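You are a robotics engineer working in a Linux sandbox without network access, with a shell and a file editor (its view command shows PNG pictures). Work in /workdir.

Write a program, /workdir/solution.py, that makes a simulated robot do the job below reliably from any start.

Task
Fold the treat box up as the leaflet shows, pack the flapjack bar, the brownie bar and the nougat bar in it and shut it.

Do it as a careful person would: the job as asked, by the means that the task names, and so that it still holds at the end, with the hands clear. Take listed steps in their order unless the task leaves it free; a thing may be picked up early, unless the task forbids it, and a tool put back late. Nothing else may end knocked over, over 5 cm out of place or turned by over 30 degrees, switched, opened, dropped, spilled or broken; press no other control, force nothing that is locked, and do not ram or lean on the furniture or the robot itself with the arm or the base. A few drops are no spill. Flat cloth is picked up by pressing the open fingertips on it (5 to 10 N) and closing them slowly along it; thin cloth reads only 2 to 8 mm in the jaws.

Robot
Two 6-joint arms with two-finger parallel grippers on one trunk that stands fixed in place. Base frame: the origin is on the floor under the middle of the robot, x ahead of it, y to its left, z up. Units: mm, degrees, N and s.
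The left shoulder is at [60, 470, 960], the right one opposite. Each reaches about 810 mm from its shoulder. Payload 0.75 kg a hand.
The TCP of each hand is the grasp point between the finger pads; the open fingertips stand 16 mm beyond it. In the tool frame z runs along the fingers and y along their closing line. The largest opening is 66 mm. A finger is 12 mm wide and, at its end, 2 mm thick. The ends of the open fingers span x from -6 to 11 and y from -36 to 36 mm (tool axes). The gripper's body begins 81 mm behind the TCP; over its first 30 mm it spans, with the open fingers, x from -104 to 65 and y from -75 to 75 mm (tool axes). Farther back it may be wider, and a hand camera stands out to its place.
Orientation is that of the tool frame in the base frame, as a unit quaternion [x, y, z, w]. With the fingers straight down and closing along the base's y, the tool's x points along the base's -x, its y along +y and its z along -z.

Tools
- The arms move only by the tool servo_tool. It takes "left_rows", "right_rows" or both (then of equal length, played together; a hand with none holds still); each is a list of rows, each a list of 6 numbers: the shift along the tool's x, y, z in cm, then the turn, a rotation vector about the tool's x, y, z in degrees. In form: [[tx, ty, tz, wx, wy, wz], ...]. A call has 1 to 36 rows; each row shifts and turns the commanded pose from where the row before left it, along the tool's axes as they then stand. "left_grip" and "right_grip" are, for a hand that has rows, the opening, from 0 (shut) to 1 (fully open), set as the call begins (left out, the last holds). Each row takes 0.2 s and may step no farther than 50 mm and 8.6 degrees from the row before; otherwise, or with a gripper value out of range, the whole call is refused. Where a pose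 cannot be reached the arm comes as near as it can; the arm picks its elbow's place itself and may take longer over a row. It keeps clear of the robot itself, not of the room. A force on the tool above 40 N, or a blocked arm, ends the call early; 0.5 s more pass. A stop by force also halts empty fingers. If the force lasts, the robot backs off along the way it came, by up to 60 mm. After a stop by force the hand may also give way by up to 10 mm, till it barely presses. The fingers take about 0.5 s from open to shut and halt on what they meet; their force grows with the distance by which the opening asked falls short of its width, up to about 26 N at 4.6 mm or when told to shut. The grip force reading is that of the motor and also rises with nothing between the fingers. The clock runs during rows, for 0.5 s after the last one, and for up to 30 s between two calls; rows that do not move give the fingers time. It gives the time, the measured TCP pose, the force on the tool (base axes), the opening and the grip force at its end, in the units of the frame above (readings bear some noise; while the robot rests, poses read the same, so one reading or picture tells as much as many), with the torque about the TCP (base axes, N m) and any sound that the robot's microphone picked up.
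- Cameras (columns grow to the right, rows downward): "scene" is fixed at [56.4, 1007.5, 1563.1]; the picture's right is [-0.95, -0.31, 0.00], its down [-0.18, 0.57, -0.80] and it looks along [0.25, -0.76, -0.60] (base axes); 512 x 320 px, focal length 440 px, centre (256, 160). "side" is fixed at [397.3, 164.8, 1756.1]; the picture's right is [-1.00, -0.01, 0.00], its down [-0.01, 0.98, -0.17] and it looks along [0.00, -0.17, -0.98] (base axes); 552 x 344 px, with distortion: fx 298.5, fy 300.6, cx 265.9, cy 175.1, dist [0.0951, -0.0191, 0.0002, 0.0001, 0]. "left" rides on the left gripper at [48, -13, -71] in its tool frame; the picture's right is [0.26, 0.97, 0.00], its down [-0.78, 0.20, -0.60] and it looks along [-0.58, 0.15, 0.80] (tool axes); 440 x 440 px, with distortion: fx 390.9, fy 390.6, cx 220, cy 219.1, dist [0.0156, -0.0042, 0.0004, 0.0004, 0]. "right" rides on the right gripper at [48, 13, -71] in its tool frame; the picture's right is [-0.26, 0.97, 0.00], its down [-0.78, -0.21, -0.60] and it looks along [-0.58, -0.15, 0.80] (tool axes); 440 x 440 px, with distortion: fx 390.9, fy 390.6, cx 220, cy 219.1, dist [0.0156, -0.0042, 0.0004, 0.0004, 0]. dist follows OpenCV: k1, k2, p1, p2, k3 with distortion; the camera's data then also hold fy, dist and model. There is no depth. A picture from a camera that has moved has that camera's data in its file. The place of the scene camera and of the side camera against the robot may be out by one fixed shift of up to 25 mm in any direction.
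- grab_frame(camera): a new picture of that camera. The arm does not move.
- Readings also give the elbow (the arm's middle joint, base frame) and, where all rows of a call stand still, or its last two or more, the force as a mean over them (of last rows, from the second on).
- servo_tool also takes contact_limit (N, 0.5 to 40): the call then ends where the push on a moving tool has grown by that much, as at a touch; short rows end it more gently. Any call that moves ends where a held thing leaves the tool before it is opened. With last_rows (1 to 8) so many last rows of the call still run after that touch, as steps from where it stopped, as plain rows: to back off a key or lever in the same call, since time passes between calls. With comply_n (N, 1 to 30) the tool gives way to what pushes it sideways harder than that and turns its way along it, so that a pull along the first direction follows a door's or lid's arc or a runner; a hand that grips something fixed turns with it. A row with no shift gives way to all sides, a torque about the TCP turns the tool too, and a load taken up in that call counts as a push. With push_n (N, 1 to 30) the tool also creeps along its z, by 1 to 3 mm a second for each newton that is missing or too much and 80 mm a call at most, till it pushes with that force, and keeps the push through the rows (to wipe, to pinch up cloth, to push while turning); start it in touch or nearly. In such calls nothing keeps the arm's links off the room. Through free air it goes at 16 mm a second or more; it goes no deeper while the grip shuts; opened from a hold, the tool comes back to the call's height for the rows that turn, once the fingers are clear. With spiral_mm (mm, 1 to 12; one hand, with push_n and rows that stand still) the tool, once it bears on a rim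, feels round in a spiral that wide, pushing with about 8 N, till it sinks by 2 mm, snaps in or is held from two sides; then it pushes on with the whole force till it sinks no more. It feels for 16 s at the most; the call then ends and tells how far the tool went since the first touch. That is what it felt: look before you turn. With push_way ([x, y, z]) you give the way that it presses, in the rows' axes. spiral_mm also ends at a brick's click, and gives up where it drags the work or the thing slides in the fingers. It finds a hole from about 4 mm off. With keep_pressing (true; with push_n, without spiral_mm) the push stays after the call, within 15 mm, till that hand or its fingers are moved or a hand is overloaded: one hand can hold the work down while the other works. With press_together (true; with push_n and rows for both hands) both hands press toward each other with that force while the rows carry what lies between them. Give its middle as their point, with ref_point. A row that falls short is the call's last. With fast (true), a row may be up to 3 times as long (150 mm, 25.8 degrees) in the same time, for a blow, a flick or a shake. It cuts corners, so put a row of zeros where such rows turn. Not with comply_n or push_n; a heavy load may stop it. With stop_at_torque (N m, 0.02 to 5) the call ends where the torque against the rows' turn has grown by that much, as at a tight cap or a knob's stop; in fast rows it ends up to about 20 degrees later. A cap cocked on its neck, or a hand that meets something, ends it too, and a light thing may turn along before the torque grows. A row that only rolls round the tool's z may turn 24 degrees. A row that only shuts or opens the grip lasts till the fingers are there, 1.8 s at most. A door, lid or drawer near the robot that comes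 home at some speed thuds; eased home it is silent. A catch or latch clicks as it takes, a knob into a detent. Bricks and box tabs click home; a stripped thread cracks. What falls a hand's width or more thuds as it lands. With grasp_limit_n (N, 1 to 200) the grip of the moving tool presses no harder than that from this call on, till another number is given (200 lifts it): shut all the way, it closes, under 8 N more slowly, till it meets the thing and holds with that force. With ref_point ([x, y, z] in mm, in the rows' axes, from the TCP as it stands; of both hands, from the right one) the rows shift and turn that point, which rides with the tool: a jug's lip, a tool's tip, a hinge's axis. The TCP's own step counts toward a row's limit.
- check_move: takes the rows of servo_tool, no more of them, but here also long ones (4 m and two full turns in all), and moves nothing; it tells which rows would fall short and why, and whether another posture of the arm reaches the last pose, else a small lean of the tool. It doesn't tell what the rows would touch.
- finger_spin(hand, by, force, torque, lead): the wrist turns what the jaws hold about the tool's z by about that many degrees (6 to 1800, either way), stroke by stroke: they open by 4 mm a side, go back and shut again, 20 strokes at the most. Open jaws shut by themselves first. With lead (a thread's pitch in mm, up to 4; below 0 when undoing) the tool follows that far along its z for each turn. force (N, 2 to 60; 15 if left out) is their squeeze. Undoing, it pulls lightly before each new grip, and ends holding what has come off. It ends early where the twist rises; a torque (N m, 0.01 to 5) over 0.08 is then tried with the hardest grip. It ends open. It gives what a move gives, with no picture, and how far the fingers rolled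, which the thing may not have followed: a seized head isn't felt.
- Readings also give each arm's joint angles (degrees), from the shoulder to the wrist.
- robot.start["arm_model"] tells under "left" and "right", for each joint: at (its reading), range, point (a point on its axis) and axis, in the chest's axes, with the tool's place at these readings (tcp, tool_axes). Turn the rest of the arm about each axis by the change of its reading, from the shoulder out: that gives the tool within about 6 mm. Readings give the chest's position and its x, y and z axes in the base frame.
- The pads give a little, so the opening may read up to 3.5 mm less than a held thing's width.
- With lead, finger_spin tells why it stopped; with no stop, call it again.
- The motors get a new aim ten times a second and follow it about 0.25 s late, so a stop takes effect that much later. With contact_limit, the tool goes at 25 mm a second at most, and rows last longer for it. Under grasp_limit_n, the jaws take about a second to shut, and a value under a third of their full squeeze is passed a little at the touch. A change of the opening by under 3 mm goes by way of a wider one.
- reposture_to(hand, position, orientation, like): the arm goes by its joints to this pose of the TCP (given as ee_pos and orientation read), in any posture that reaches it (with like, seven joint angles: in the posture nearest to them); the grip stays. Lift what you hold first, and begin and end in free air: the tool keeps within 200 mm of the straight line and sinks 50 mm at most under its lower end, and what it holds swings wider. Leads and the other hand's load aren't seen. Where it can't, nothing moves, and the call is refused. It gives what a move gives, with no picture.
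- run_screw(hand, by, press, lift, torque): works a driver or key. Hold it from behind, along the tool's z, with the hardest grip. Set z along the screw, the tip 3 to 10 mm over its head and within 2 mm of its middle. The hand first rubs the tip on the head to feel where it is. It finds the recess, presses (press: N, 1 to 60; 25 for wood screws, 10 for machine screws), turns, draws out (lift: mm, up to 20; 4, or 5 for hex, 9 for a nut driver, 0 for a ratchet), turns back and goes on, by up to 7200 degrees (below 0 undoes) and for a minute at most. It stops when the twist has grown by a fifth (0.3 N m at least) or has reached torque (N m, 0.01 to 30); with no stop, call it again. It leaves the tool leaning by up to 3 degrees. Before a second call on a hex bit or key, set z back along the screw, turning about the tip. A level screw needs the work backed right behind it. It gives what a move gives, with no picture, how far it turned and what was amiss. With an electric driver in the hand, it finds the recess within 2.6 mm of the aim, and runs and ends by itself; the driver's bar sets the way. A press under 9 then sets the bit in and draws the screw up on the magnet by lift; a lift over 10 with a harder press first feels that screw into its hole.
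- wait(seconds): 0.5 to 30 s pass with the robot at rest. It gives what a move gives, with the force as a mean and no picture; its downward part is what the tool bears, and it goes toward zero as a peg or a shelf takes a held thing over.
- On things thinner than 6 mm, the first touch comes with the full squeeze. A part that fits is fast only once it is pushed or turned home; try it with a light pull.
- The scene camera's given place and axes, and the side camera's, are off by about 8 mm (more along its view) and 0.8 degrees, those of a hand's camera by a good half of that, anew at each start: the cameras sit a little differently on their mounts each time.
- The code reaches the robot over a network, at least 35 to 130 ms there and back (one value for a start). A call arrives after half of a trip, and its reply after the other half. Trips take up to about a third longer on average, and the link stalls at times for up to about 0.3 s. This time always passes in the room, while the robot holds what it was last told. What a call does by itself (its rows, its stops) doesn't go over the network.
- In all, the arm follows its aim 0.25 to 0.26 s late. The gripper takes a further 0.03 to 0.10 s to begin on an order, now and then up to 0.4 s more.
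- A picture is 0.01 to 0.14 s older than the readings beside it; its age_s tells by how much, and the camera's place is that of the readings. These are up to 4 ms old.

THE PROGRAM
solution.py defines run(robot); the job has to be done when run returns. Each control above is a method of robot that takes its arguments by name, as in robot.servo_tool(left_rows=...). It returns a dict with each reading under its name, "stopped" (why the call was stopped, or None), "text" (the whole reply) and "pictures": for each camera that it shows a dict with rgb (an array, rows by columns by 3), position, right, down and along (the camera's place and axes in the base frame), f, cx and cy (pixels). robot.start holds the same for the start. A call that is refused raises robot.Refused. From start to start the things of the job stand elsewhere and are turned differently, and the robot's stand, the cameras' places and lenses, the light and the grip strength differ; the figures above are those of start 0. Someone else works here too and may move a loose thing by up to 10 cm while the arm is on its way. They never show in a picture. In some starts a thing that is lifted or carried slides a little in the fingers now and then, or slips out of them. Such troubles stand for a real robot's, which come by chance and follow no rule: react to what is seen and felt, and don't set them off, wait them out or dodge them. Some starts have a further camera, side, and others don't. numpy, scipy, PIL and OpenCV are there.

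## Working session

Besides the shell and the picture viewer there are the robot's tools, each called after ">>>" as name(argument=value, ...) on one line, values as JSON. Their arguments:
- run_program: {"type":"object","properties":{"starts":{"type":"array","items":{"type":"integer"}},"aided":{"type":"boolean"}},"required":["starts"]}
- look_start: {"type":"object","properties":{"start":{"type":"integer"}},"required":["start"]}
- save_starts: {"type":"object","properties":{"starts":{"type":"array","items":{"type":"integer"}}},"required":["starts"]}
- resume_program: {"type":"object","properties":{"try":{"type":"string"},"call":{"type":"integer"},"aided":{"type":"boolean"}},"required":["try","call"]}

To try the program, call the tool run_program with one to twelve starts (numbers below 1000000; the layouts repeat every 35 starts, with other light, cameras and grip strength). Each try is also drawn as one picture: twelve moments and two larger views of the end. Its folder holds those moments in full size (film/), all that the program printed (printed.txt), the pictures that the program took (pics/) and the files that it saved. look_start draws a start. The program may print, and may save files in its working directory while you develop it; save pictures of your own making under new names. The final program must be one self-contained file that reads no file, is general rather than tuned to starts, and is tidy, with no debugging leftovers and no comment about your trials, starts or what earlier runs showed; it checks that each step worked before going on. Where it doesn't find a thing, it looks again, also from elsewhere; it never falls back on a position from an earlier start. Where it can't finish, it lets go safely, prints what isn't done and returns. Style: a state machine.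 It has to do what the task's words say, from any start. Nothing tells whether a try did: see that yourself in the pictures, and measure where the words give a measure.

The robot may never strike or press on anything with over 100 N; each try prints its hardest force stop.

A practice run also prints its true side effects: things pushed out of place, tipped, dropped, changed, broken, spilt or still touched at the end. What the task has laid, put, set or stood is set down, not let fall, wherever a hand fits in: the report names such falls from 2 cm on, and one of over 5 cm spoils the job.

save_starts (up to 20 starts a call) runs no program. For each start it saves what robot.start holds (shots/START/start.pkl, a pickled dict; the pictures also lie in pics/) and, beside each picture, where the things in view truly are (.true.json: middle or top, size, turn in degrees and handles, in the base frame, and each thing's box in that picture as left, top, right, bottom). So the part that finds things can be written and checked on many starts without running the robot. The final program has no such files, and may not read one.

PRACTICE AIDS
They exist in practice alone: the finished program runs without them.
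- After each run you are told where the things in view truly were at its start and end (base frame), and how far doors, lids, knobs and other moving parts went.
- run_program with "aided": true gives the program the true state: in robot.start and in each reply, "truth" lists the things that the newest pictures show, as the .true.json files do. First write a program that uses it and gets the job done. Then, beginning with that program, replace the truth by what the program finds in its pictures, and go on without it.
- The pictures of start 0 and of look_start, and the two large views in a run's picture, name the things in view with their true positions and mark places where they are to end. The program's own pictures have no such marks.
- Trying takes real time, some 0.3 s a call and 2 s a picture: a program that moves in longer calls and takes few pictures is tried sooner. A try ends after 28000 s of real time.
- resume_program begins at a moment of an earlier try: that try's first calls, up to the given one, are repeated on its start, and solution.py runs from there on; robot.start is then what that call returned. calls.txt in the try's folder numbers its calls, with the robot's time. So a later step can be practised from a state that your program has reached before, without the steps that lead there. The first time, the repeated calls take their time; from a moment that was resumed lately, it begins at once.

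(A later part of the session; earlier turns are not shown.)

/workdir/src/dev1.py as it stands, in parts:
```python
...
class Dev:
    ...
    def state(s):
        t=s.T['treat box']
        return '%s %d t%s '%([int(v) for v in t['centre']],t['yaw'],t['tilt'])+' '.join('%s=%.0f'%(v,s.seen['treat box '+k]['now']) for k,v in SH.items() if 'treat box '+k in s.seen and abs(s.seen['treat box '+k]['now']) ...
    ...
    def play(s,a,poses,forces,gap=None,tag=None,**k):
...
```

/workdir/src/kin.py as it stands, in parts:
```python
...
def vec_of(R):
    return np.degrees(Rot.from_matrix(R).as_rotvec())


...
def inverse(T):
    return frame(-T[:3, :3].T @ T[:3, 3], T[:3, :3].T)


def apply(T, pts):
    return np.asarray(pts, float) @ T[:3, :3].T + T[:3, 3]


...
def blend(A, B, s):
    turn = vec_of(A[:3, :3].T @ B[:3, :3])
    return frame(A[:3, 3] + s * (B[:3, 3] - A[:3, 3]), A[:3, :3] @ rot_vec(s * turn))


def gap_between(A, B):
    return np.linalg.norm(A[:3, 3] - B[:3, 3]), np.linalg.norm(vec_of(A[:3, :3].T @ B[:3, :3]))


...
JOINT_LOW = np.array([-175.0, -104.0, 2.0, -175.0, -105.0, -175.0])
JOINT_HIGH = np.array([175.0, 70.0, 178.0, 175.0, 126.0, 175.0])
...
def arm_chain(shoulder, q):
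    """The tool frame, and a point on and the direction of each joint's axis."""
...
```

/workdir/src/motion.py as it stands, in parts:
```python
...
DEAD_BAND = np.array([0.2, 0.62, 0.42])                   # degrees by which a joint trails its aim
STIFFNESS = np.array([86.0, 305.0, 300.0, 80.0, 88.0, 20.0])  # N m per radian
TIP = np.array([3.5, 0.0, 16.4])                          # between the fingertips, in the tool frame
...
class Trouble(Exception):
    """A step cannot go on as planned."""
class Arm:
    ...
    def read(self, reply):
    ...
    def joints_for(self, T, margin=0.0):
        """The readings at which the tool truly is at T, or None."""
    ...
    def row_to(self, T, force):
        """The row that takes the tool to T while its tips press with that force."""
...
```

```bash
cd /workdir && ls && cat src/kin.py src/motion.py
```

```text
geo_avg.py
mont.py
mosaic.py
pics
runs
shots
solution.py
src
start0
t1.py
t2.py
t3.py
t4.py
t5.py
t6.py
t7.py
tmp
import numpy as np
import cv2
from scipy.spatial.transform import Rotation as Rot

# ---------------------------------------------------------------- geometry

def rot_x(deg):
    c, s = np.cos(np.radians(deg)), np.sin(np.radians(deg))
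    return np.array([[1, 0, 0], [0, c, -s], [0, s, c]])


def rot_y(deg):
    c, s = np.cos(np.radians(deg)), np.sin(np.radians(deg))
    return np.array([[c, 0, s], [0, 1, 0], [-s, 0, c]])


def rot_z(deg):
    c, s = np.cos(np.radians(deg)), np.sin(np.radians(deg))
    return np.array([[c, -s, 0], [s, c, 0], [0, 0, 1]])


def rot_vec(deg3):
    return cv2.Rodrigues(np.radians(np.asarray(deg3, float)))[0]


def vec_of(R):
    return np.degrees(Rot.from_matrix(R).as_rotvec())


def unit(v):
    v = np.asarray(v, float)
    return v / max(np.linalg.norm(v), 1e-12)


def frame(p=(0, 0, 0), R=None):
    T = np.eye(4)
    T[:3, 3] = p
    if R is not None:
        T[:3, :3] = R
    return T


def inverse(T):
    return frame(-T[:3, :3].T @ T[:3, 3], T[:3, :3].T)


def apply(T, pts):
    return np.asarray(pts, float) @ T[:3, :3].T + T[:3, 3]


def wrap(deg):
    return (deg + 180.0) % 360.0 - 180.0


def blend(A, B, s):
    turn = vec_of(A[:3, :3].T @ B[:3, :3])
    return frame(A[:3, 3] + s * (B[:3, 3] - A[:3, 3]), A[:3, :3] @ rot_vec(s * turn))


def gap_between(A, B):
    return np.linalg.norm(A[:3, 3] - B[:3, 3]), np.linalg.norm(vec_of(A[:3, :3].T @ B[:3, :3]))


# ---------------------------------------------------------------- kinematics

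UPPER_ARM = np.array([59.55, 0.0, 300.0])
FOREARM = 300.0
HAND = 199.74
JOINT_LOW = np.array([-175.0, -104.0, 2.0, -175.0, -105.0, -175.0])
JOINT_HIGH = np.array([175.0, 70.0, 178.0, 175.0, 126.0, 175.0])
JOINT_SIGN = {'left': np.array([-1, 1, 1, -1, 1, -1.0]), 'right': np.ones(6)}
SHOULDER = {'left': np.array([60.0, 470.0, 960.0]), 'right': np.array([60.0, -470.0, 960.0])}


def read_joints(reply, hand):
    return np.delete(np.array(reply[hand + '_joint angles'], float), 2) * JOINT_SIGN[hand]


def arm_chain(shoulder, q):
    """The tool frame, and a point on and the direction of each joint's axis."""
    R0 = rot_z(q[0])
    R1 = R0 @ rot_y(q[1])
    elbow = shoulder + R1 @ UPPER_ARM
    R2 = R1 @ rot_y(q[2] - 90)
    wrist = elbow + R2[:, 0] * FOREARM
    R3 = R2 @ rot_x(q[3])
    R4 = R3 @ rot_y(q[4])
    tool = frame(wrist + R4[:, 0] * HAND, R4 @ rot_x(q[5]) @ rot_y(90))
    points = np.array([shoulder, shoulder, elbow, wrist, wrist, wrist])
    axes = np.array([R0[:, 2], R0[:, 1], R0[:, 1], R2[:, 0], R3[:, 1], R4[:, 0]])
    return tool, points, axes


def arm_joints(shoulder, T, near=None):
    """Joint angles for a tool frame (elbow up), or None where it is out of reach."""
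    w = T[:3, 3] - HAND * T[:3, 2] - shoulder
    reach, upper = np.linalg.norm(w), np.linalg.norm(UPPER_ARM)
    if reach > upper + FOREARM - 1e-3:
        return None
    offset = np.degrees(np.arctan2(UPPER_ARM[0], UPPER_ARM[2]))
    at_shoulder = np.degrees(np.arccos((upper ** 2 + reach ** 2 - FOREARM ** 2) / (2 * upper * reach)))
    at_elbow = np.degrees(np.arccos((upper ** 2 + FOREARM ** 2 - reach ** 2) / (2 * upper * FOREARM)))
    q0 = np.degrees(np.arctan2(w[1], w[0]))
    q1 = np.degrees(np.arctan2(np.hypot(w[0], w[1]), w[2])) - at_shoulder - offset
    q2 = 180 - at_elbow + offset
    W = (rot_z(q0) @ rot_y(q1 + q2 - 90)).T @ T[:3, :3] @ rot_y(-90)
    q4 = np.degrees(np.arccos(np.clip(W[0, 0], -1, 1)))
    q3 = np.degrees(np.arctan2(W[1, 0], -W[2, 0]))
    q5 = np.degrees(np.arctan2(W[0, 1], W[0, 2]))
    q = np.array([q0, q1, q2, q3, q4, q5])
    if near is not None:
        other = np.array([q0, q1, q2, wrap(q3 + 180), -q4, wrap(q5 + 180)])
        if np.abs(other - near).sum() < np.abs(q - near).sum():
            return other
    return q
from kin import *

# ---------------------------------------------------------------- arms

DEAD_BAND = np.array([0.2, 0.62, 0.42])                   # degrees by which a joint trails its aim
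STIFFNESS = np.array([86.0, 305.0, 300.0, 80.0, 88.0, 20.0])  # N m per radian
TIP = np.array([3.5, 0.0, 16.4])                          # between the fingertips, in the tool frame
FULL_GAP = 66.0


class Trouble(Exception):
    """A step cannot go on as planned."""


class Arm:
    """One arm: its readings, its commanded pose and what is known of its errors."""

    def __init__(self, name, reply):
        self.name = name
        self.shoulder = SHOULDER[name]
        self.shift = np.zeros(3)
        self.offsets = np.zeros(6)
        self.sag = np.zeros(3)
        self.way = np.zeros(3)
        self.force = np.zeros(3)
        self.read(reply)
        self.opening = self.gap
        self.restart()

    def read(self, reply):
        q = read_joints(reply, self.name)
        tool, points, axes = arm_chain(self.shoulder, q)
        miss = np.array(reply[self.name + '_ee_pos']) - tool[:3, 3]
        J = self.jacobian(q)
        q[:3] += 0.6 * np.linalg.solve(J.T @ J + np.eye(3), J.T @ miss)
        self.q = q
        self.gap = reply[self.name + '_finger_gap']

    def restart(self):
        """Take the pose that is read as the commanded one."""
        self.commanded = arm_chain(self.shoulder, self.q)[0]
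        self.goal_q = self.q.copy()
        self.goal = self.pose
        self.way[:] = 0

    def jacobian(self, q):
        """Shift of the TCP (mm) per degree of the three big joints."""
        tool, points, axes = arm_chain(self.shoulder, q)
        return np.radians(np.cross(axes[:3], tool[:3, 3] - points[:3])).T

    @property
    def pose(self):
        return arm_chain(self.shoulder + self.shift, self.q + self.offsets)[0]

    def joints_for(self, T, margin=0.0):
        """The readings at which the tool truly is at T, or None."""
        q = arm_joints(self.shoulder + self.shift, T)
        if q is None:
            return None
        q = q - self.offsets
        q[5] = wrap(q[5])
        if (q < JOINT_LOW + margin).any() or (q > JOINT_HIGH - margin).any() or q[2] < 22 + 2 * margin:
            return None
        return q

    def row_to(self, T, force):
        """The row that takes the tool to T while its tips press with that force."""
        q = self.joints_for(T)
        if q is None:
            raise Trouble('the %s arm cannot reach %s' % (self.name, np.round(T[:3, 3])))
        self.way = np.clip(self.way + (q - self.goal_q)[:3] / 0.05, -1, 1)
        self.goal, self.goal_q, self.force = T, q, np.asarray(force, float)
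        tool, points, axes = arm_chain(self.shoulder, q)
        torque = np.cross(axes, apply(tool, TIP) - points) @ self.force / 1000
        aim = q + np.degrees(torque / STIFFNESS)
        aim[:3] += self.sag + DEAD_BAND * self.way
        target = arm_chain(self.shoulder, np.clip(aim, JOINT_LOW + 0.3, JOINT_HIGH - 0.3))[0]
        step = inverse(self.commanded) @ target
        self.commanded = target
        return [float(v) for v in np.r_[step[:3, 3] / 10, vec_of(step[:3, :3])]]

    def shortfall(self):
        """Degrees that the three big joints lack to bring the TCP to its goal."""
        J = self.jacobian(self.q)
        return np.linalg.solve(J.T @ J + 0.5 * np.eye(3), J.T @ (self.goal[:3, 3] - self.pose[:3, 3]))
```

```bash
cd /workdir && cat src/dev0.py src/dev1.py solution.py
```

```text
from kin import *
import pickle
CAM={'left':frame([48,-13,-71],rot_vec([-31.2,-24.05,72.35])),'right':frame([48,13,-71],rot_vec([-25.75,-33.45,100.8]))}
def meas(r,h): return frame(r[h+'_ee_pos'],Rot.from_quat(r[h+'_orientation']).as_matrix())
def ori(head=0,lean=0,spin=0):
    "fingers point down, leaning by lean toward heading; spin about tool z"
    return rot_z(head)@rot_y(180-lean)@rot_z(spin)
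def ok(h,T,m=3):
    q=arm_joints(SHOULDER[h],T)
    return q is not None and (q>JOINT_LOW+m).all() and (q<JOINT_HIGH-m).all() and q[2]>30
class Bot:
    def __init__(s,robot):
        s.robot=robot; s.r=robot.start; s.cmd={h:meas(s.r,h) for h in SHOULDER}; s.log=[]
    def rows(s,h,poses):
        out=[];A=s.cmd[h]
        for B in poses:
            X=inverse(A)@B; out.append([float(x) for x in list(X[:3,3]/10)+list(vec_of(X[:3,:3]))]); A=B
        s.cmd[h]=A
        return out
    def go(s,h,T,step=30,turn=8,still=0,**k):
        A=s.cmd[h]; d,a=gap_between(A,T); n=int(max(1,np.ceil(d/step),np.ceil(a/turn)))
        poses=[blend(A,T,(i+1)/n) for i in range(n)]+[T]*still
        return s.play(h,poses,**k)
    def play(s,h,poses,**k):
        for i in range(0,len(poses),36):
            s.r=s.robot.servo_tool(**{h+'_rows':s.rows(h,poses[i:i+36])},**k)
            s.log.append(dict(kind='move',hand=h,path=poses[i:i+36],cmd=s.cmd[h].copy(),r=s.r))
            if s.r['stopped']: print('STOP',s.r['stopped']); break
        return s.r
    def pic(s,c):
        g=s.robot.grab_frame(camera=c)
        s.log.append(dict(kind='pic',cam=c,p=g['pictures'][c],truth=g.get('truth'),r=s.r))
        return g
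    def save(s): pickle.dump(s.log,open('log.pkl','wb'))
from motion import *
import pickle,sys
np.set_printoptions(suppress=True,linewidth=200)
SH={'left side':'L','right side':'R','left front ear':'LF','right front ear':'RF','left back ear':'LB','right back ear':'RB','front wall':'F','wall top':'T','inner wall':'I','back wall':'B','lid':'lid','left lid wing':'LW','right lid wing':'RW','lid flap':'flap'}
def hand_R(z,y):
    z=unit(z); y=unit(np.array(y,float)-z*np.dot(y,z)); return np.array([np.cross(y,z),y,z]).T
class Dev:
    def __init__(s,robot):
        s.robot=robot; s.r=robot.start; s.arm={h:Arm(h,s.r) for h in SHOULDER}; s.L=s.arm['left']; s.R=s.arm['right']; s.f=open('out.txt','w'); s.n=0; s.log=[]
        s.T={}
        s.upd(s.r)
    def upd(s,r):
        s.seen={t['name']:t for t in r.get('truth',[])}; s.T.update(s.seen)
    def box(s):
        t=s.T['treat box']; return frame([*t['centre'][:2],741.5],rot_z(t['yaw']))
    def state(s):
        t=s.T['treat box']
        return '%s %d t%s '%([int(v) for v in t['centre']],t['yaw'],t['tilt'])+' '.join('%s=%.0f'%(v,s.seen['treat box '+k]['now']) for k,v in SH.items() if 'treat box '+k in s.seen and abs(s.seen['treat box '+k]['now'])>.5)
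    def p(s,*a): print(*a,file=s.f,flush=True)
    def play(s,a,poses,forces,gap=None,tag=None,**k):
        if gap is not None: k[a.name+'_grip']=gap/66; a.opening=gap
        for i in range(0,len(poses),36):
            rows=[a.row_to(T,F) for T,F in zip(poses[i:i+36],forces[i:i+36])]
            s.r=s.robot.servo_tool(**{a.name+'_rows':rows},**k); s.n+=1; s.upd(s.r)
            for b in s.arm.values(): b.read(s.r)
            extra=[l for l in s.r['text'].split('\n') if not l.startswith(('left','right','chest','clock'))]
            if extra: s.p('   !!',extra)
            if s.r['stopped']: a.restart(); break
        if tag is not None: s.p(s.n,tag,'err',np.round(a.pose[:3,3]-a.goal[:3,3],1),'gap',a.gap,s.state())
    def go(s,a,*Ts,step=30,turn=7,force=(0,0,0),still=0,**k):
        A=a.goal; poses=[]
        for T in Ts:
            d,an=gap_between(A,T); n=int(max(1,np.ceil(d/step),np.ceil(an/turn)))
            poses+=[blend(A,T,(i+1)/n) for i in range(n)]; A=T
        poses+=[A]*still
        s.play(a,poses,[force]*len(poses),**k)
    def settle(s,a,tol=.7):
        for i in range(4):
            if np.linalg.norm(a.pose[:3,3]-a.goal[:3,3])<tol: break
            e=a.shortfall(); big=np.abs(e)>.04
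            trail=a.sag+DEAD_BAND*a.way+e
            a.sag=trail-DEAD_BAND*a.way
            a.way=np.where(big,np.sign(e),a.way)
            s.play(a,[a.goal],[a.force],tag=None)
        s.p('   settled',i,np.round(a.pose[:3,3]-a.goal[:3,3],1),np.round(a.sag,2))
    def pic(s,c):
        g=s.robot.grab_frame(camera=c); s.n+=1; s.upd(g); return g
def at(B,p,R,finger=0,gap=66):
    "tool frame with the fingertip (finger=+-1: that finger's inner edge) at p, all in frame B"
    return B@frame(np.array(p,float)-R@(TIP+[0,finger*gap/2,0]),R)
def cal27(d):
    d.L.shift=np.array([-8.25, 2.32, -1.28]); d.L.offsets=np.array([1.26, -0.4, 0.22, -3.65, -2.28, -2.0])
    d.R.shift=np.array([4.61, -2.75, -1.19]); d.R.offsets=np.array([-0.36, -0.18, -0.02, 1.74, 0.9, 1.7])
    d.L.restart(); d.R.restart()
def cal4(d):
    d.L.shift=np.array([-6.03, -1.29, -2.98]); d.L.offsets=np.array([0.92, -0.24, -0.1, -2.32, -1.01, -1.9])
    d.R.shift=np.array([-2.84, 0.27, -0.04]); d.R.offsets=np.array([0.84, 0.24, -0.2, -2.62, -0.82, 0.2])
    d.L.restart(); d.R.restart()
import sys; sys.path.insert(0,'/workdir/src')
from dev1 import *
def run(robot):
    d=Dev(robot); B=d.box(); L,R=d.L,d.R
    zz=lambda n:d.T['treat box '+n]['centre'][2]-741.5
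    if B[0,3]>440:
        cal27(d)
        Rh=hand_R([.55,.55,-.6],[-1,0,0]); Rh=hand_R(Rh[:,2],np.cross([0,0,1],Rh[:,2]))
        d.go(L,at(B,[-120,60,150],hand_R([.25,-.25,-1],[1,0,0])))
        d.go(R,at(B,[90,-80,120],Rh),at(B,[122,-45,20],Rh),tag='above',gap=50); d.settle(R)
        d.go(R,at(B,[122,-45,5],Rh),step=6,tag='down'); d.go(R,R.goal,force=[0,0,-22],tag='press')
        for lean,F,st in [(0,3,3),(0,6,3),(10,3,3),(10,6,3),(20,3,3),(20,6,3),(-8,4,3),(35,4,3)]:
            B=d.box()
            Rl=rot_y(-lean)@hand_R([0,0,-1],[1,0,0]); fg=-1 if lean>=0 else 1; gp=30
            P=lambda x,z:at(B,[x,-20,z],Rl,fg,gp)
            if lean<=0: P=lambda x,z:at(B,[x,-20,z],rot_y(-lean-23)@hand_R([0,0,-1],[1,0,0]) if lean<0 else rot_y(-4)@hand_R([0,0,-1],[1,0,0]),-1,0 if lean<0 else 66); gp=0 if lean<0 else 66
            d.go(L,P(-150,12),tag='above %d %d'%(lean,F),gap=gp); d.settle(L)
            d.go(L,P(-149,-1),step=4,force=[0,0,-2]); 
            d.go(L,P(-144,-1),step=2,force=[F,0,-2],tag='in'); d.pic('left')
            for z in (10,30):
                d.go(L,P(-144,z),step=st,tag='up',force=[F,0,0]); d.p('    z',zz('left side'))
            d.go(L,P(-144,5),step=5,force=[F/2,0,0])
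    else:
        cal4(d)
        Rh=hand_R([.4,.6,-.7],[-1,0,0]); Rh=hand_R(Rh[:,2],np.cross([0,0,1],Rh[:,2]))
        d.go(L,at(B,[0,330,150],hand_R([0,0,-1],[0,1,0])))
        d.go(R,at(B,[0,0,120],Rh),at(B,[0,30,20],Rh),tag='above'); d.settle(R)
        d.go(R,at(B,[0,30,4.5],Rh),step=6,tag='down'); d.go(R,R.goal,force=[0,0,-26],tag='press')
        for lean,F,N in [(58,6,2),(58,10,5),(45,6,2),(5,3,2),(5,6,2),(20,4,2)]:
            B=d.box()
            Rl=rot_x(-lean)@hand_R([0,0,-1],[0,1,0]); P=lambda y,z:at(B,[0,y,z+2.3*np.sin(np.radians(lean))],Rl,1)
            d.go(L,P(343,12),tag='above %d %d'%(lean,F)); d.settle(L)
            d.go(L,P(342,-1.5),step=4,force=[0,0,-N],tag='down'); 
            d.go(L,P(337,-1.5),step=2,force=[0,-F,-N],tag='in'); d.pic('left')
            for z in (10,30):
                d.go(L,P(337,z),step=3,tag='up',force=[0,-F,0]); d.p('    z',zz('lid flap'))
            d.go(L,P(337,5),step=5,force=[0,-F/2,0])
```

View /workdir/start0/pics/000_scene.png

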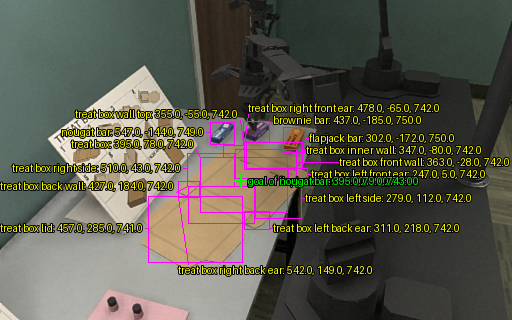

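```bash
cd /workdir && python3 - <<'E'
import re
s=open('src/motion.py').read()
old=s[s.index("    def row_to"):s.index("    def shortfall")]
new='''    def aim_for(self, T, force):
        """The pose to command so that the tool comes to T while its tips press with that force."""
        q = self.joints_for(T)
        if q is None:
            raise Trouble('the %s arm cannot reach %s' % (self.name, np.round(T[:3, 3])))
        self.way = np.clip(self.way + (q - self.goal_q)[:3] / 0.05, -1, 1)
        self.goal, self.goal_q, self.force = T, q, np.asarray(force, float)
        tool, points, axes = arm_chain(self.shoulder, q)
        torque = np.cross(axes, apply(tool, TIP) - points) @ self.force / 1000
        aim = q + np.degrees(torque / STIFFNESS)
        aim[:3] += self.sag + DEAD_BAND * self.way
        self.aim_q = aim
        return arm_chain(self.shoulder, np.clip(aim, JOINT_LOW + 0.3, JOINT_HIGH - 0.3))[0]

    def rows_to(self, target, parts=None):
        far, turn = gap_between(self.commanded, target)
        parts = parts or int(max(far / 49, turn / 8.5)) + 1
        rows, begin = [], self.commanded
        for i in range(parts):
            there = blend(begin, target, (i + 1) / parts)
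            step = inverse(self.commanded) @ there
            self.commanded = there
            rows.append([float(v) for v in np.r_[step[:3, 3] / 10, vec_of(step[:3, :3])]])
        return rows

'''
s=s.replace(old,new); open('src/motion.py','w').write(s)
s=open('src/dev1.py').read()
s=s.replace('''        for i in range(0,len(poses),36):
            rows=[a.row_to(T,F) for T,F in zip(poses[i:i+36],forces[i:i+36])]
''','''        allrows=sum([a.rows_to(a.aim_for(T,F)) for T,F in zip(poses,forces)],[])
        for i in range(0,len(allrows),36):
            rows=allrows[i:i+36]
''')
s=s.replace('''        s.play(a,poses,[force]*len(poses),**k)''','''        F0=a.force; F1=np.array(force,float); n=int(np.linalg.norm(F1-F0)/8)+1
        poses+=[A]*max(0,n-len(poses))
        s.play(a,poses,[F0+(F1-F0)*min(1,(i+1)/n) for i in range(len(poses))],**k)''')
s=s.replace("'gap',a.gap,s.state()","'gap',a.gap,'F',s.r[a.name+'_ft_force'],s.state()")
open('src/dev1.py','w').write(s)
E
cat t6.py; cat mosaic.py
```

```text
import sys; sys.path.insert(0,'src')
from dev0 import *
from scipy.optimize import least_squares
np.set_printoptions(suppress=True,linewidth=200)
out=pickle.load(open('tmp/fits.pkl','rb'))
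Q0=np.array([0,40,70,0,60,0.])
for s in [4,27,33]:
    D=[o for o in out if o[0]==s and o[2]>190 and o[3]<.45]
    Q=[arm_joints(SHOULDER[o[1]],o[4],o[6]) for o in D]
    def res(X):
        r=[]
        for o,q in zip(D,Q):
            h=o[1]; x=X[:24] if h=='left' else X[24:48]
            T=frame(SHOULDER[h]+x[:3],rot_vec(x[21:24]))@arm_chain(np.zeros(3),q+x[3:9]+x[15:21]*np.radians(q-Q0))[0]@frame(x[9:12])@CAM[h]@frame(R=rot_vec(x[12:15]))@inverse(CAM[h])
            Bc=frame([400,50,740])@frame([*X[48:50],0],rot_z(X[50]))@frame([-400,-50,-740])
            E=Bc@o[5]
            r.append(np.r_[E[:3,3]-T[:3,3],3*vec_of(E[:3,:3]@T[:3,:3].T)])
        return np.array(r)
    for name,idx in [('joints',range(3,15)),('+shift',range(15)),('+gain',range(3,21)),('+both',range(21)),('+shift+tilt',list(range(15))+[21,22])]:
        use=np.zeros(24);use[list(idx)]=1; use=np.r_[use,use,1,1,1]
        f=least_squares(lambda x:np.r_[res(x*use).ravel(),x[:48]*.05,x[48:]],np.zeros(51),loss='soft_l1')
        print(s,len(D),name.ljust(10),np.round(res(f.x*use).std(0)/[1,1,1,3,3,3],2),np.round(f.x[48:],1))
        if name in('+shift',): print('   ',list(np.round(f.x[list(idx)],2).tolist()),list(np.round(f.x[24:][list(idx)],2).tolist()))
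import sys; sys.path.insert(0,'src')
from dev0 import *
from scipy.ndimage import map_coordinates, gaussian_filter1d
def proj(p,C,P):
    X=apply(inverse(C),P); z=np.maximum(X[...,2],1e-3); x=X[...,0]/z; y=X[...,1]/z
    k=p.get('dist',np.zeros(5)); r2=np.minimum(x*x+y*y,2)
    d=1+k[0]*r2+k[1]*r2*r2+k[4]*r2**3
    return np.stack([p['f']*(x*d+2*k[2]*x*y+k[3]*(r2+2*x*x))+p['cx']-.5,p.get('fy',p['f'])*(y*d+k[2]*(r2+2*y*y)+2*k[3]*x*y)+p['cy']-.5],-1)
half=[(0,-187.5),(35.3,-187.5),(37,-190.5),(69,-190.5),(70.7,-187.5),(90.7,-187.5),(93.3,-143),(132.7,-143.2),(142.7,-123.2),(142.7,-84),(144.7,-84),(144.7,84),(142.7,84),(142.7,118.3),(132.7,138.3),(99.7,138.3),(92,141),(98.5,142.5),(110,149.5),(122,166),(132,186),(132,275),(92,291),(88,298),(77,337.5),(0,337.5)]
creases=[((96.5,-80),(96.5,80)),((-96.5,-80),(-96.5,80)),((-90,86.6),(90,86.6)),((-25,-86.6),(25,-86.6)),((-88,134.7),(88,134.7)),((-88,297.7),(88,297.7)),((91.9,140),(91.9,290)),((-91.9,140),(-91.9,290))]+[((s*102,t*83.2),(s*140,t*83.2)) for s in(1,-1) for t in (1,-1)]
def samples(segs,step=5):
    P=[];N=[]
    for a,b in segs:
        a=np.array(a,float);b=np.array(b,float);n=max(1,int(np.linalg.norm(b-a)/step));t=unit(b-a)
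        for i in range(n): P.append([*(a+(b-a)*(i+.5)/n),1.5]);N.append([t[1],-t[0],0])
    return np.array(P),np.array(N)
def fit(p,C,half,wout=1):
    poly=half+[(-x,y) for x,y in half[::-1][1:-1]]
    slots=[[(x0,-82.3),(x0,-77.7),(x0+37,-77.7),(x0+37,-82.3)] for x0 in(-71.4,34.4)]; Po,No=samples([z for q in [poly]+slots for z in zip(q,q[1:]+q[:1])]); Pc,Nc=samples(creases,4)
    im=cv2.GaussianBlur(p['rgb'].astype(np.float32),(0,0),1.0)
    ch=(im[...,0]-im[...,2])/(im[...,0]+im[...,2]+20); L=np.log(cv2.GaussianBlur(im.mean(2),(0,0),1.5)+5)
    dark=cv2.dilate((im.max(2)<55).astype(np.uint8),np.ones((7,7)))
    for rad in [50,30,20,10,6,4,4]:
        obs=[]
        for kind,P,N in [(0,Po,No),(1,Pc,Nc)]:
            if kind==1 and rad>10: continue
            P=P.copy()
            if kind==0: P[((C[:3,3]-P)*N).sum(1)>0,2]=-1.5
            T=np.cross(N,[0,0,1]); u=proj(p,C,P); t=proj(p,C,P+T)-u; n=np.stack([t[:,1],-t[:,0]],1); n/=np.linalg.norm(n,axis=1)[:,None]+1e-9
            n*=np.sign(((proj(p,C,P+N)-u)*n).sum(1))[:,None]
            s=np.arange(-rad-10,rad+10.1,.5); U=u[:,None]+s[None,:,None]*n[:,None]
            pr=map_coordinates(ch if kind==0 else L,[U[...,1],U[...,0]],order=1,cval=np.nan)
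            dk=map_coordinates(dark,[U[...,1],U[...,0]],order=0,cval=1)
            R=-gaussian_filter1d(pr,2,axis=1,order=1)/.01 if kind==0 else gaussian_filter1d(pr,4,axis=1,order=2,truncate=5)/.0004
            R=np.nan_to_num(R)*(dk==0); R=R[:,20:-20]; j=R.argmax(1); g=(R.max(1)>1)&(j>0)&(j<R.shape[1]-1)
            jj=np.clip(j,1,R.shape[1]-2); I=np.arange(len(j)); a,b,c=R[I,jj-1],R[I,jj],R[I,jj+1]; sub=.25*(a-c)/np.minimum(a-2*b+c,-1e-9)
            obs.append((P[g],n[g],(u+(s[20:-20][j]+sub)[:,None]*n)[g],np.full(g.sum(),wout if kind==0 else 1.)))
        P,n,u,w=[np.concatenate(x) for x in zip(*obs)]
        if len(P)<20: return None,0,9
        for it in range(5):
            f=lambda x:((proj(p,C@frame(x[:3],rot_vec(x[3:])),P)-u)*n).sum(1)
            r=f(np.zeros(6)); J=np.array([(f(e*.01)-r)/.01 for e in np.eye(6)]).T
            W=w/(1+(r/(rad/4))**2)
            x=-np.linalg.solve(J.T@(J*W[:,None])+np.eye(6)*rad*.05,J.T@(W*r)); C=C@frame(x[:3],rot_vec(x[3:]))
    return C,len(P),np.median(np.abs(r))
if __name__=='__main__':
    S=3; X,Y=np.meshgrid(np.arange(-160*S,160*S)/S,np.arange(-200*S,350*S)/S,indexing='ij'); G=np.stack([X,Y,X*0+1.5],-1)
    acc=0;ws=0
    out=[]
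    for s in [4,27,33]:
        log=pickle.load(open(f'runs/004_start{s}/log.pkl','rb'))
        for e in log:
            if e['kind']!='pic':
                last=e['path']; continue
            t={x['name']:x for x in e['truth']}['treat box']; B=frame(t['centre'],rot_z(t['yaw'])); p=e['p']
            C0=inverse(B)@frame(p['position'],np.array([p['right'],p['down'],p['along']]).T)
            C,n,res=fit(p,C0,half,.5)
            if C is None: continue
            h=e['cam']; E0=B@C0@inverse(CAM[h]); E=B@C@inverse(CAM[h])
            out.append((s,h,n,res,E0,E,read_joints(e['r'],h),e['r'][h+'_ft_force'],last))
            if 0: print(h,n,round(res,2),np.round(E[:3,3]-E0[:3,3]),np.round(vec_of(E[:3,:3]@E0[:3,:3].T),1))
            if res>.6 or n<130: continue
            u=proj(p,C,G).astype(np.float32); im=cv2.remap(p['rgb'],u[...,0],u[...,1],cv2.INTER_LINEAR).astype(float)
            m=cv2.erode(cv2.morphologyEx((p['rgb'].max(2)>60).astype(np.uint8),cv2.MORPH_CLOSE,np.ones((9,9))),np.ones((7,7)))
            v=C[:3,3]-G; w=cv2.remap(m,u[...,0],u[...,1],0)*(v[...,2]/np.linalg.norm(v,axis=-1))**20
            acc=acc+im*w[...,None]; ws=ws+w
    M=np.clip(acc/(ws[...,None]+1e-20),0,255).astype(np.uint8)[...,::-1].copy()
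    cv2.imwrite('tmp/mosaic.png',M)
    for y in range(-200,350,20): cv2.line(M,((y+200)*S,470),((y+200)*S,490),(255,0,0)); cv2.putText(M,str(y),((y+200)*S-12,465),0,.4,(255,0,0))
    poly=half+[(-x,y) for x,y in half[::-1][1:-1]]
    cv2.polylines(M,[np.array([((y+200)*S,(x+160)*S) for x,y in poly],np.int32)],True,(0,0,255))
    cv2.imwrite('tmp/a.png',M)

    pickle.dump(out,open('tmp/fits.pkl','wb')); print(np.round([o[3] for o in out[:48]],2))
```

>>> run_program(starts=[4,27], aided=true)

```text
start 4: the program ran to its end; ended at 82 s after 68 calls; force stops 0; side effects: treat box is still touched; picture: runs/012_start4/film.png
truly, at the start (base frame, mm): treat box middle [401.0, 48.0, 741.0], turned 4.0 degrees; flapjack bar middle [337.0, -173.0, 752.0], turned 42.0 degrees; treat box inside top [401.0, 50.0, 743.0], turned 4.0 degrees; brownie bar middle [468.0, -188.0, 752.0], turned 67.0 degrees; nougat bar middle [657.0, -158.0, 749.0], turned 159.0 degrees; treat box left side middle [280.0, 40.0, 741.0], turned to 0.0 degrees (shut 90.0, open 0.0); treat box left back ear middle [273.0, 150.0, 741.0], turned to 0.0 degrees (shut 90.0, open 0.0); treat box back wall middle [394.0, 159.0, 741.0], turned to 0.0 degrees (shut 90.0, open 0.0); treat box inner wall middle [412.0, -116.0, 741.0], turned to -0.0 degrees (shut 90.0, open 0.0); treat box front wall middle [408.0, -62.0, 742.0], turned to 0.0 degrees (shut 90.0, open 0.0); treat box left front ear middle [288.0, -72.0, 741.0], turned to -0.0 degrees (shut 90.0, open 0.0); treat box wall top middle [410.0, -90.0, 742.0], turned to -0.0 degrees (shut 90.0, open 0.0); treat box left lid wing middle [276.0, 260.0, 741.0], turned to 0.0 degrees (shut 90.0, open 0.0); treat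 box lid middle [386.0, 264.0, 741.0], turned to 0.0 degrees (shut 90.0, open 0.0); treat box right side middle [521.0, 56.0, 741.0], turned to -0.0 degrees (shut 90.0, open 0.0); treat box right back ear middle [514.0, 166.0, 741.0], turned to 0.0 degrees (shut 90.0, open 0.0)
truly, at the end (base frame, mm): treat box middle [401.0, 46.0, 741.0], turned 3.0 degrees; flapjack bar middle [336.0, -175.0, 752.0], turned 42.0 degrees; treat box inside top [401.0, 47.0, 743.0], turned 3.0 degrees; brownie bar middle [468.0, -190.0, 752.0], turned 68.0 degrees; nougat bar middle [657.0, -158.0, 749.0], turned 159.0 degrees; treat box lid flap middle [383.0, 362.0, 742.0], turned to 0.0 degrees (shut 90.0, open 0.0); treat box back wall middle [395.0, 156.0, 741.0], turned to 0.1 degrees (shut 90.0, open 0.0); treat box lid middle [389.0, 262.0, 741.0], turned to -0.0 degrees (shut 90.0, open 0.0); treat box left side middle [281.0, 39.0, 742.0], turned to 0.1 degrees (shut 90.0, open 0.0); treat box right side middle [522.0, 53.0, 742.0], turned to 0.1 degrees (shut 90.0, open 0.0); treat box front wall middle [408.0, -65.0, 742.0], turned to 0.0 degrees (shut 90.0, open 0.0); treat box left back ear middle [275.0, 149.0, 742.0], turned to 0.1 degrees (shut 90.0, open 0.0); treat box right lid wing middle [499.0, 271.0, 742.0], turned to 0.0 degrees (shut 90.0, open 0.0); treat box left lid wing middle [278.0, 258.0, 742.0], turned to 0.0 degrees (shut 90.0, open 0.0); treat box right back ear middle [515.0, 163.0, 742.0], turned to 0.1 degrees (shut 90.0, open 0.0); treat box wall top middle [409.0, -92.0, 742.0], turned to -0.1 degrees (shut 90.0, open 0.0)
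truly, parts that move: treat box left side turns from 90 (shut) to 0 (open) degrees: 0 at the start, 0 to 0.1 on the way, 0.1 at the end; treat box left back ear turns from 90 (shut) to 0 (open) degrees: 0 at the start, 0 to 0.1 on the way, 0.1 at the end; treat box back wall turns from 90 (shut) to 0 (open) degrees: 0 at the start, 0 to 4.1 on the way, 0.1 at the end; treat box inner wall turns from 90 (shut) to 0 (open) degrees: -0 at the start, -0 to -0 on the way, -0 at the end; treat box front wall turns from 90 (shut) to 0 (open) degrees: 0 at the start, 0 to 0 on the way, 0 at the end; treat box left front ear turns from 90 (shut) to 0 (open) degrees: -0 at the start, -0 to -0 on the way, -0 at the end; treat box wall top turns from 90 (shut) to 0 (open) degrees: -0 at the start, -0.1 to -0 on the way, -0.1 at the end; treat box left lid wing turns from 90 (shut) to 0 (open) degrees: 0 at the start, 0 to 0 on the way, 0 at the end

start 27: the program ran to its end; ended at 107 s after 88 calls; force stops 0; side effects: treat box is still touched; treat box right side is still touched; picture: runs/012_start27/film.png
truly, at the start (base frame, mm): treat box middle [447.0, 51.0, 741.0], turned 0.0 degrees; flapjack bar middle [320.0, -190.0, 750.0], turned -71.0 degrees; treat box inside top [447.0, 52.0, 743.0], turned 0.0 degrees; brownie bar middle [450.0, -221.0, 750.0], turned -124.0 degrees; nougat bar middle [565.0, -273.0, 749.0], turned -108.0 degrees; treat box left side middle [326.0, 51.0, 741.0], turned to 0.0 degrees (shut 90.0, open 0.0); treat box left front ear middle [325.0, -61.0, 741.0], turned to -0.0 degrees (shut 90.0, open 0.0); treat box front wall middle [446.0, -60.0, 741.0], turned to -0.0 degrees (shut 90.0, open 0.0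); treat box wall top middle [446.0, -88.0, 741.0], turned to -0.0 degrees (shut 90.0, open 0.0); treat box left back ear middle [327.0, 161.0, 741.0], turned to 0.0 degrees (shut 90.0, open 0.0); treat box inner wall middle [446.0, -114.0, 741.0], turned to 0.0 degrees (shut 90.0, open 0.0); treat box back wall middle [447.0, 161.0, 741.0], turned to -0.0 degrees (shut 90.0, open 0.0); treat box right side middle [567.0, 50.0, 741.0], turned to 0.0 degrees (shut 90.0, open 0.0); treat box right front ear middle [566.0, -63.0, 741.0], turned to -0.0 degrees (shut 90.0, open 0.0); treat box left lid wing middle [337.0, 271.0, 741.0], turned to 0.0 degrees (shut 90.0, open 0.0); treat box right back ear middle [568.0, 160.0, 741.0], turned to 0.0 degrees (shut 90.0, open 0.0)
truly, at the end (base frame, mm): treat box middle [459.0, 48.0, 742.0], turned 0.0 degrees; flapjack bar middle [320.0, -190.0, 750.0], turned -71.0 degrees; treat box inside top [459.0, 50.0, 743.0], turned 0.0 degrees; brownie bar middle [450.0, -221.0, 750.0], turned -124.0 degrees; nougat bar middle [565.0, -273.0, 749.0], turned -108.0 degrees; treat box left side middle [338.0, 48.0, 742.0], turned to 0.4 degrees (shut 90.0, open 0.0); treat box right side middle [580.0, 49.0, 741.0], turned to -0.0 degrees (shut 90.0, open 0.0); treat box right front ear middle [580.0, -64.0, 742.0], turned to 0.3 degrees (shut 90.0, open 0.0); treat box left front ear middle [339.0, -65.0, 742.0], turned to 0.7 degrees (shut 90.0, open 0.0); treat box front wall middle [460.0, -62.0, 742.0], turned to 0.4 degrees (shut 90.0, open 0.0); treat box left back ear middle [338.0, 158.0, 742.0], turned to -0.0 degrees (shut 90.0, open 0.0); treat box wall top middle [460.0, -90.0, 742.0], turned to -0.0 degrees (shut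 90.0, open 0.0); treat box inner wall middle [460.0, -117.0, 742.0], turned to -0.0 degrees (shut 90.0, open 0.0); treat box right back ear middle [579.0, 159.0, 742.0], turned to 0.1 degrees (shut 90.0, open 0.0); box leaflet middle [744.0, -44.0, 873.0], turned -95.0 degrees; treat box back wall middle [458.0, 159.0, 742.0], turned to 0.0 degrees (shut 90.0, open 0.0)
truly, parts that move: treat box left side turns from 90 (shut) to 0 (open) degrees: 0 at the start, 0 to 1.5 on the way, 0.4 at the end; treat box left front ear turns from 90 (shut) to 0 (open) degrees: -0 at the start, -0.1 to 0.7 on the way, 0.7 at the end; treat box front wall turns from 90 (shut) to 0 (open) degrees: -0 at the start, -0 to 0.7 on the way, 0.4 at the end; treat box wall top turns from 90 (shut) to 0 (open) degrees: -0 at the start, -0 to -0 on the way, -0 at the end; treat box left back ear turns from 90 (shut) to 0 (open) degrees: 0 at the start, -0.1 to 0 on the way, -0 at the end; treat box inner wall turns from 90 (shut) to 0 (open) degrees: 0 at the start, 0 to 0 on the way, -0 at the end; treat box back wall turns from 90 (shut) to 0 (open) degrees: -0 at the start, -0 to 2.2 on the way, 0 at the end; treat box right side turns from 90 (shut) to 0 (open) degrees: 0 at the start, 0 to 7.2 on the way, -0 at the end
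```

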